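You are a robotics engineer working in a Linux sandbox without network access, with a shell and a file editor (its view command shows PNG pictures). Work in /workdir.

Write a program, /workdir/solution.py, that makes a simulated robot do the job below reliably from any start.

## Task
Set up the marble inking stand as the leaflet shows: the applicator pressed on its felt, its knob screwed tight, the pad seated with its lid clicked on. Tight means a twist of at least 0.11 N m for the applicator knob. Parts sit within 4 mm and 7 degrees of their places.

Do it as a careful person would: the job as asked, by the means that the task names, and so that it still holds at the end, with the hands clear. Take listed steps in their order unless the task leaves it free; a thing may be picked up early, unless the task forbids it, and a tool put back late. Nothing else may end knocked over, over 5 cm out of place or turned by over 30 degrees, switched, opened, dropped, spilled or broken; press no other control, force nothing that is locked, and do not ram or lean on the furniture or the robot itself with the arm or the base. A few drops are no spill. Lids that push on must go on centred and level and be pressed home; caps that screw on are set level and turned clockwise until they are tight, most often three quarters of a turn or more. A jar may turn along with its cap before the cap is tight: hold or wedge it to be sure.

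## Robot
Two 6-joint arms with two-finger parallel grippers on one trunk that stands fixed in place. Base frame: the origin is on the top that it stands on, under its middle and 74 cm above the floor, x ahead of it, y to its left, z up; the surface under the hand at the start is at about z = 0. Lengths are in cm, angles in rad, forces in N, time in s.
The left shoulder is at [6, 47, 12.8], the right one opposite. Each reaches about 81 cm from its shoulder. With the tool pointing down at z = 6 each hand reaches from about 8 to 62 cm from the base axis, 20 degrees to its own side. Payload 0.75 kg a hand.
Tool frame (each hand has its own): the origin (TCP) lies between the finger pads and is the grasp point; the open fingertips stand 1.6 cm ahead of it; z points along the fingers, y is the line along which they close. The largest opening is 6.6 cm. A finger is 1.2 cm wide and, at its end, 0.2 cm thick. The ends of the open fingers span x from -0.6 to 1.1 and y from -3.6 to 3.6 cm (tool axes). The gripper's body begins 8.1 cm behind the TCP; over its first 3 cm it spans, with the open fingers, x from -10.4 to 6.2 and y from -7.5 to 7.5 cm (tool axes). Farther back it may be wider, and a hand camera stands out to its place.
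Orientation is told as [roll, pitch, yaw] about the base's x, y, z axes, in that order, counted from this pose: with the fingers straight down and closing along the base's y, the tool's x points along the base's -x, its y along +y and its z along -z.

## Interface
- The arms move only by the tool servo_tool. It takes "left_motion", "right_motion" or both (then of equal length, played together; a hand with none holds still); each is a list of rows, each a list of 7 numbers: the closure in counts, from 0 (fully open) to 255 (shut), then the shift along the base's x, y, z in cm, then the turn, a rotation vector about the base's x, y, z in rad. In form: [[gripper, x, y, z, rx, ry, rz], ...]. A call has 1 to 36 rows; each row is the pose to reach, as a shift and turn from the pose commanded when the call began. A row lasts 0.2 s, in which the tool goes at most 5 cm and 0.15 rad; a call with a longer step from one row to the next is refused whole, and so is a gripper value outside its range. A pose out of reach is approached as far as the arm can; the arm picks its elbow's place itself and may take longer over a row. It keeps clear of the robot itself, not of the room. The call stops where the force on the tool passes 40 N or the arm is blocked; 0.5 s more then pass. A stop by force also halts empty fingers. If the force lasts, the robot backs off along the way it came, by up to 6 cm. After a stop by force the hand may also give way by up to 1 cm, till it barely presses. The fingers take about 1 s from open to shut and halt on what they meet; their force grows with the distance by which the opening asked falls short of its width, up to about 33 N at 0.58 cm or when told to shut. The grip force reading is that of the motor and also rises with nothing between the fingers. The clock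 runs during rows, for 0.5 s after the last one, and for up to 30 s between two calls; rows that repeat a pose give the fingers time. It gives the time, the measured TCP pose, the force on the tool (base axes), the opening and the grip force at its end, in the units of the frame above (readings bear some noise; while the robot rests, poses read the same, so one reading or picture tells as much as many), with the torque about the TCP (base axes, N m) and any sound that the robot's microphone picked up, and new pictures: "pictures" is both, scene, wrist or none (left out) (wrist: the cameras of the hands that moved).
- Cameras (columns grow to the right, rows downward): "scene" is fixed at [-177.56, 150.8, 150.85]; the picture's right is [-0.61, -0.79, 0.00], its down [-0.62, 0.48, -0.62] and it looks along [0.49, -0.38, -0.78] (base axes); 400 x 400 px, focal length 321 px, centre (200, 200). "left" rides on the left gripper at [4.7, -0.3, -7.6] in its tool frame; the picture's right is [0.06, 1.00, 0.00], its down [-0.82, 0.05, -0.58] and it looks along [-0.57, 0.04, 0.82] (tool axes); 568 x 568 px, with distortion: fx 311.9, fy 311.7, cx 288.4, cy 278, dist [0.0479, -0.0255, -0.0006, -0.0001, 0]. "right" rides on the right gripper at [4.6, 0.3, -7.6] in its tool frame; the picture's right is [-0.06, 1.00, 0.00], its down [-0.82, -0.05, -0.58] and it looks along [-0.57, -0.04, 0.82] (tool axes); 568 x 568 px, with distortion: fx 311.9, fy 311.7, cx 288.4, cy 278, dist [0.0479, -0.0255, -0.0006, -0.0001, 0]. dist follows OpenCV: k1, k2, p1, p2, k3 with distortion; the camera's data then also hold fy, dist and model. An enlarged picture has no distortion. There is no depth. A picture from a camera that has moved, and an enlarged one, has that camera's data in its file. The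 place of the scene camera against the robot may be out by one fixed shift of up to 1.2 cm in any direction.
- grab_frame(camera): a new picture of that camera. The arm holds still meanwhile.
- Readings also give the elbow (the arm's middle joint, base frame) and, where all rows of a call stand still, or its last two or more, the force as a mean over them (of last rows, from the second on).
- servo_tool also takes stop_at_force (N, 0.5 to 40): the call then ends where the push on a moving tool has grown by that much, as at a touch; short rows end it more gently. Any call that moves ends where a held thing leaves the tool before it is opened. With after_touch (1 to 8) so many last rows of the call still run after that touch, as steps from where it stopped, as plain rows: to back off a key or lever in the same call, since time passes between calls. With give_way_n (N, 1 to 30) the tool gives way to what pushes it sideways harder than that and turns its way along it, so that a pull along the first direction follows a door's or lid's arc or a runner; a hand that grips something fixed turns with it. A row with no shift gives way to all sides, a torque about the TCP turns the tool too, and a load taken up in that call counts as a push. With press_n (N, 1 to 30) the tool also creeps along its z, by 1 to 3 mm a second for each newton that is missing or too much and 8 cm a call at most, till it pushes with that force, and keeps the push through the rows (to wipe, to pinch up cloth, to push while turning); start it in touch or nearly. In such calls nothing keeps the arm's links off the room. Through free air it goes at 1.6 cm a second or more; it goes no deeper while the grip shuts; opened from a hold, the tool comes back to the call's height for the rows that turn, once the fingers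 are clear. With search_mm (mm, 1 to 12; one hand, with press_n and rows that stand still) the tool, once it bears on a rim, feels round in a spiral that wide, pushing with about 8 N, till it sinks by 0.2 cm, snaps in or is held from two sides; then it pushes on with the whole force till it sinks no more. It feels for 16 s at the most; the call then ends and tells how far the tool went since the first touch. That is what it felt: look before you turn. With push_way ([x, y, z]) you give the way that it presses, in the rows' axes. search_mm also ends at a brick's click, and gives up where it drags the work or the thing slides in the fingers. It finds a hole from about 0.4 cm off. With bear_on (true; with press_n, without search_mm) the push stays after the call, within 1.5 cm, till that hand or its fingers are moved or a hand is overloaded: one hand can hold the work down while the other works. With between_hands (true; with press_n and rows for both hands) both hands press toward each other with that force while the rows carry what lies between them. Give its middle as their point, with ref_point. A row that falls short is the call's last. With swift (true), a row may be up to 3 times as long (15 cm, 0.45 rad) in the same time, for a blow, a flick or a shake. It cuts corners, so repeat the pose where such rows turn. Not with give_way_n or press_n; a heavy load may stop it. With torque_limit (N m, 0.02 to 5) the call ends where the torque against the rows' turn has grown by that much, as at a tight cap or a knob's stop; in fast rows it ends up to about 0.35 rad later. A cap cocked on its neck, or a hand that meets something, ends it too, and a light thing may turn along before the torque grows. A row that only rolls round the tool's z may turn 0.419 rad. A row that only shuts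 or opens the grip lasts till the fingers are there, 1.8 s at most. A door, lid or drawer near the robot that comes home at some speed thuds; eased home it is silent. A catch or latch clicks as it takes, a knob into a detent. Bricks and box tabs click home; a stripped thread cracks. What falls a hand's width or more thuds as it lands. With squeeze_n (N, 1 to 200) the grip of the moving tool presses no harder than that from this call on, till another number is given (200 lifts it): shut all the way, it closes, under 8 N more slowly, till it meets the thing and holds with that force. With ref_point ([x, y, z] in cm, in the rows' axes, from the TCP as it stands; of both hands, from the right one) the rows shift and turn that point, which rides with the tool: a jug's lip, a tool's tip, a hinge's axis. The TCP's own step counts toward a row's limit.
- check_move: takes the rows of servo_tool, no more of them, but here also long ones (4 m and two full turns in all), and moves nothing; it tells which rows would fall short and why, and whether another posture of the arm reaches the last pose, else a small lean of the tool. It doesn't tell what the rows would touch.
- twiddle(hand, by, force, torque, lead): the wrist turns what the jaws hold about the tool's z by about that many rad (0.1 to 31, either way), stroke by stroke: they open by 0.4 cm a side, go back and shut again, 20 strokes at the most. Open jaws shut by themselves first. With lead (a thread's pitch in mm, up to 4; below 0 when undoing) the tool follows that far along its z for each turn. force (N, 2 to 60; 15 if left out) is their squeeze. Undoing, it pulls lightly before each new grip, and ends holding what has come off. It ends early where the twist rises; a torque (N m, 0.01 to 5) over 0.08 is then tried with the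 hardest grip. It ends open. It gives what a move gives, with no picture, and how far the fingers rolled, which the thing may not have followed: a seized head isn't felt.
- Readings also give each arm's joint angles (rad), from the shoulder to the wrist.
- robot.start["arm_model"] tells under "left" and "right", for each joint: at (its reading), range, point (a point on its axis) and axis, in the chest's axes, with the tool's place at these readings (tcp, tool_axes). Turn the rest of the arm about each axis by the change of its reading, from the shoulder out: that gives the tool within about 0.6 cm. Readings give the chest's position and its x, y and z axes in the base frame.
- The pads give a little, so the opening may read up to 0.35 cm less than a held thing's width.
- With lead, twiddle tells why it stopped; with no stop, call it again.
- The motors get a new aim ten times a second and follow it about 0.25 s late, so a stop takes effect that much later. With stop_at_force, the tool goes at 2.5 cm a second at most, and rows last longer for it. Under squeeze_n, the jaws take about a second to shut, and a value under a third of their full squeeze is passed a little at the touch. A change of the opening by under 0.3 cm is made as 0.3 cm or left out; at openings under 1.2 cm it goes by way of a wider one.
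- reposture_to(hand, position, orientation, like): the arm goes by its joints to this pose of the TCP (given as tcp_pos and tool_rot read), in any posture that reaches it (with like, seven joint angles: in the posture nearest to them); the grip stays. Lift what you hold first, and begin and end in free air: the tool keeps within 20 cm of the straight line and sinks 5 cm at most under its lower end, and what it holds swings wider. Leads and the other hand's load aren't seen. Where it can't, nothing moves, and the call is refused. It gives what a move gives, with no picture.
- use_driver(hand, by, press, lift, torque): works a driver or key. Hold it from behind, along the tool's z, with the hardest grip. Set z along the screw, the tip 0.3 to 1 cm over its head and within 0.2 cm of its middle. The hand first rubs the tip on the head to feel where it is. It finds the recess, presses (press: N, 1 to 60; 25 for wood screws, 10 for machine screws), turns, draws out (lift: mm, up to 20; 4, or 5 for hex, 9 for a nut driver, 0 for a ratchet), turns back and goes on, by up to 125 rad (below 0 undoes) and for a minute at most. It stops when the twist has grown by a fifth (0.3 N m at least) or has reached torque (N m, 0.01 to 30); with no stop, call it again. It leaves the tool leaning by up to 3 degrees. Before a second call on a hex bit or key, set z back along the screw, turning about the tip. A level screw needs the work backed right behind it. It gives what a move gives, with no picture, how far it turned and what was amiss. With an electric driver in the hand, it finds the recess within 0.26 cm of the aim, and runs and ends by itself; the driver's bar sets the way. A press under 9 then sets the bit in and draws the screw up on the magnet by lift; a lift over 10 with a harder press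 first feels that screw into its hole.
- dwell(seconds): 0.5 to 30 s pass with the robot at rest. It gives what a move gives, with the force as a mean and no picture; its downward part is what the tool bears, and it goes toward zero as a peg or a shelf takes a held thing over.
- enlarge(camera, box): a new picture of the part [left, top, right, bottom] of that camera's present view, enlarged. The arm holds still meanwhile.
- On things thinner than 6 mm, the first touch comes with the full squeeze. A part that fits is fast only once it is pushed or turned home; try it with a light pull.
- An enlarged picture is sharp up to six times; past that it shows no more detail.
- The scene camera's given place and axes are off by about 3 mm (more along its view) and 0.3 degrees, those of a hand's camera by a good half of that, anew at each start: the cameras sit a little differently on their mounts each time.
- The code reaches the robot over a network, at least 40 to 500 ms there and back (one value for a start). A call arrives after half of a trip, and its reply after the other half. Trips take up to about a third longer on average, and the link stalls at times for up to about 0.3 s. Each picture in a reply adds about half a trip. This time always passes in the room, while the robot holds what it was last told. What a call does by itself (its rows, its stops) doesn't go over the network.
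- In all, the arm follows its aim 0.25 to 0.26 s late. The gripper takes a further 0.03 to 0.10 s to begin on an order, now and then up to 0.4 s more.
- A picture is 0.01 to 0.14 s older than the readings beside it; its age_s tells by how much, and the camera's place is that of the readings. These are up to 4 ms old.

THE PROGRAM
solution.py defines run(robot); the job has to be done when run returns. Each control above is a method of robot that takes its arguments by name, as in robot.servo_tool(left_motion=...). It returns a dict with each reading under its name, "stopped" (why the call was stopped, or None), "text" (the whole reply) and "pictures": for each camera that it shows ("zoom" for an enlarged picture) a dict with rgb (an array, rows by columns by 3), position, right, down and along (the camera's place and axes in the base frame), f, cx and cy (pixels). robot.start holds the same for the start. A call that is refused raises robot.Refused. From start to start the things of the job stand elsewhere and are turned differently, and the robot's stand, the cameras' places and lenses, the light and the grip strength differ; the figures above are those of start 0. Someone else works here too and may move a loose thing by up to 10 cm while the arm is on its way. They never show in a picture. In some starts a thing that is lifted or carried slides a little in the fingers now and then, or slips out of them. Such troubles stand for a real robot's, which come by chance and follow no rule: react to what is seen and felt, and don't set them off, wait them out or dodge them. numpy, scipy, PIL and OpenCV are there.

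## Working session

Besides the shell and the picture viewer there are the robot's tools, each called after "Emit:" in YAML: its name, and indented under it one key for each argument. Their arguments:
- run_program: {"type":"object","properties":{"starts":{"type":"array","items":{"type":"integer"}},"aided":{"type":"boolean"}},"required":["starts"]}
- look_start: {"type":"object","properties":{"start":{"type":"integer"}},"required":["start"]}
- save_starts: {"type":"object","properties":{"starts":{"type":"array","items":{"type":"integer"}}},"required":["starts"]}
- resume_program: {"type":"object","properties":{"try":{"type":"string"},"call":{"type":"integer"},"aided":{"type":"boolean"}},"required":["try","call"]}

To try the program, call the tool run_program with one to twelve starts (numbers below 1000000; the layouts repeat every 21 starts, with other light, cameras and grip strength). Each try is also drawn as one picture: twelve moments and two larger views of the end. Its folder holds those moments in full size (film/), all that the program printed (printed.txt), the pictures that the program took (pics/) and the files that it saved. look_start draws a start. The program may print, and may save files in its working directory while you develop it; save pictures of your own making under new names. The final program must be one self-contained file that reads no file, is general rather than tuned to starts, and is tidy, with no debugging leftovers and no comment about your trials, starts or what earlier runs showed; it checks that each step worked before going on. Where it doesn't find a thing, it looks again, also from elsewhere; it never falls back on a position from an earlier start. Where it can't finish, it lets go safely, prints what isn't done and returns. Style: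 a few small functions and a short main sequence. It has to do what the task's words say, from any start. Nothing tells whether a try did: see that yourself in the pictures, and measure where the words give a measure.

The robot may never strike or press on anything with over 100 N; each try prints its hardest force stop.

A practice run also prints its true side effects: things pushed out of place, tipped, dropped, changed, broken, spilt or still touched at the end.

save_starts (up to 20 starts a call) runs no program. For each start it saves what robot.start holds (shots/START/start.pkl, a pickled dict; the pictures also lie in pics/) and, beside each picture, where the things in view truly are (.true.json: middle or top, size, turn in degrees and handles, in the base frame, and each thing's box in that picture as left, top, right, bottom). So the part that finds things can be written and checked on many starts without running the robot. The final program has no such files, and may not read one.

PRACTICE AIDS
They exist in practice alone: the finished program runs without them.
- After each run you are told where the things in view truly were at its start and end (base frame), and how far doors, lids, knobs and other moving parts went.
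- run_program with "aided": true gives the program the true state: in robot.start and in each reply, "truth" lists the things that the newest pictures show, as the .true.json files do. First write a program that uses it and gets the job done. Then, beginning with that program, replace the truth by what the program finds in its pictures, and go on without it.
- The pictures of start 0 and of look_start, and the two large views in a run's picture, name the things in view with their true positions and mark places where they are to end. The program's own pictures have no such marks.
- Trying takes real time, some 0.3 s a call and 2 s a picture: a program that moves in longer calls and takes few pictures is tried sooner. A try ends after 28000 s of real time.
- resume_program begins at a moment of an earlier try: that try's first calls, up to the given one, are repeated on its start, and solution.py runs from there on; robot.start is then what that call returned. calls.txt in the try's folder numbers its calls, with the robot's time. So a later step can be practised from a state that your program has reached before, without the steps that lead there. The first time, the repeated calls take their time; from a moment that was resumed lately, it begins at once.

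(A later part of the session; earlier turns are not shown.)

```bash
cd /workdir; cat dev/leaf.py; ls pics | head -40; ls runs/001* runs/002* 2>/dev/null | head -60
```

```text
"""leaf.py RUN...: when the leaflet moved, and how far ahead the hand came"""
import sys; sys.path.insert(0,'/workdir/dev')
from dv import *
for run in sys.argv[1:]:
    L=load(run); last=None; far=[]
    for e in L:
        for side in ('left','right'):
            if side+'_motion' in e['args'] and e['call']=='servo_tool':
                T=tool_of(e,side); far.append((round(reach_ahead(T),1),e['n'],np.round(T[:3,3],0).tolist(),round(math.degrees(lean(T@DOWN))),round(math.degrees(heading(T@DOWN)))))
        for t in e.get('truth',[]):
            if 'leaflet' in t['name']:
                c=t['centre'][:2]
                if last and np.hypot(*(np.array(c)-last))>0.15: print(run,e['n'],last,'->',c,max(far))
                last=c; far=far[-1:]
runs/002_start1:
pics
```

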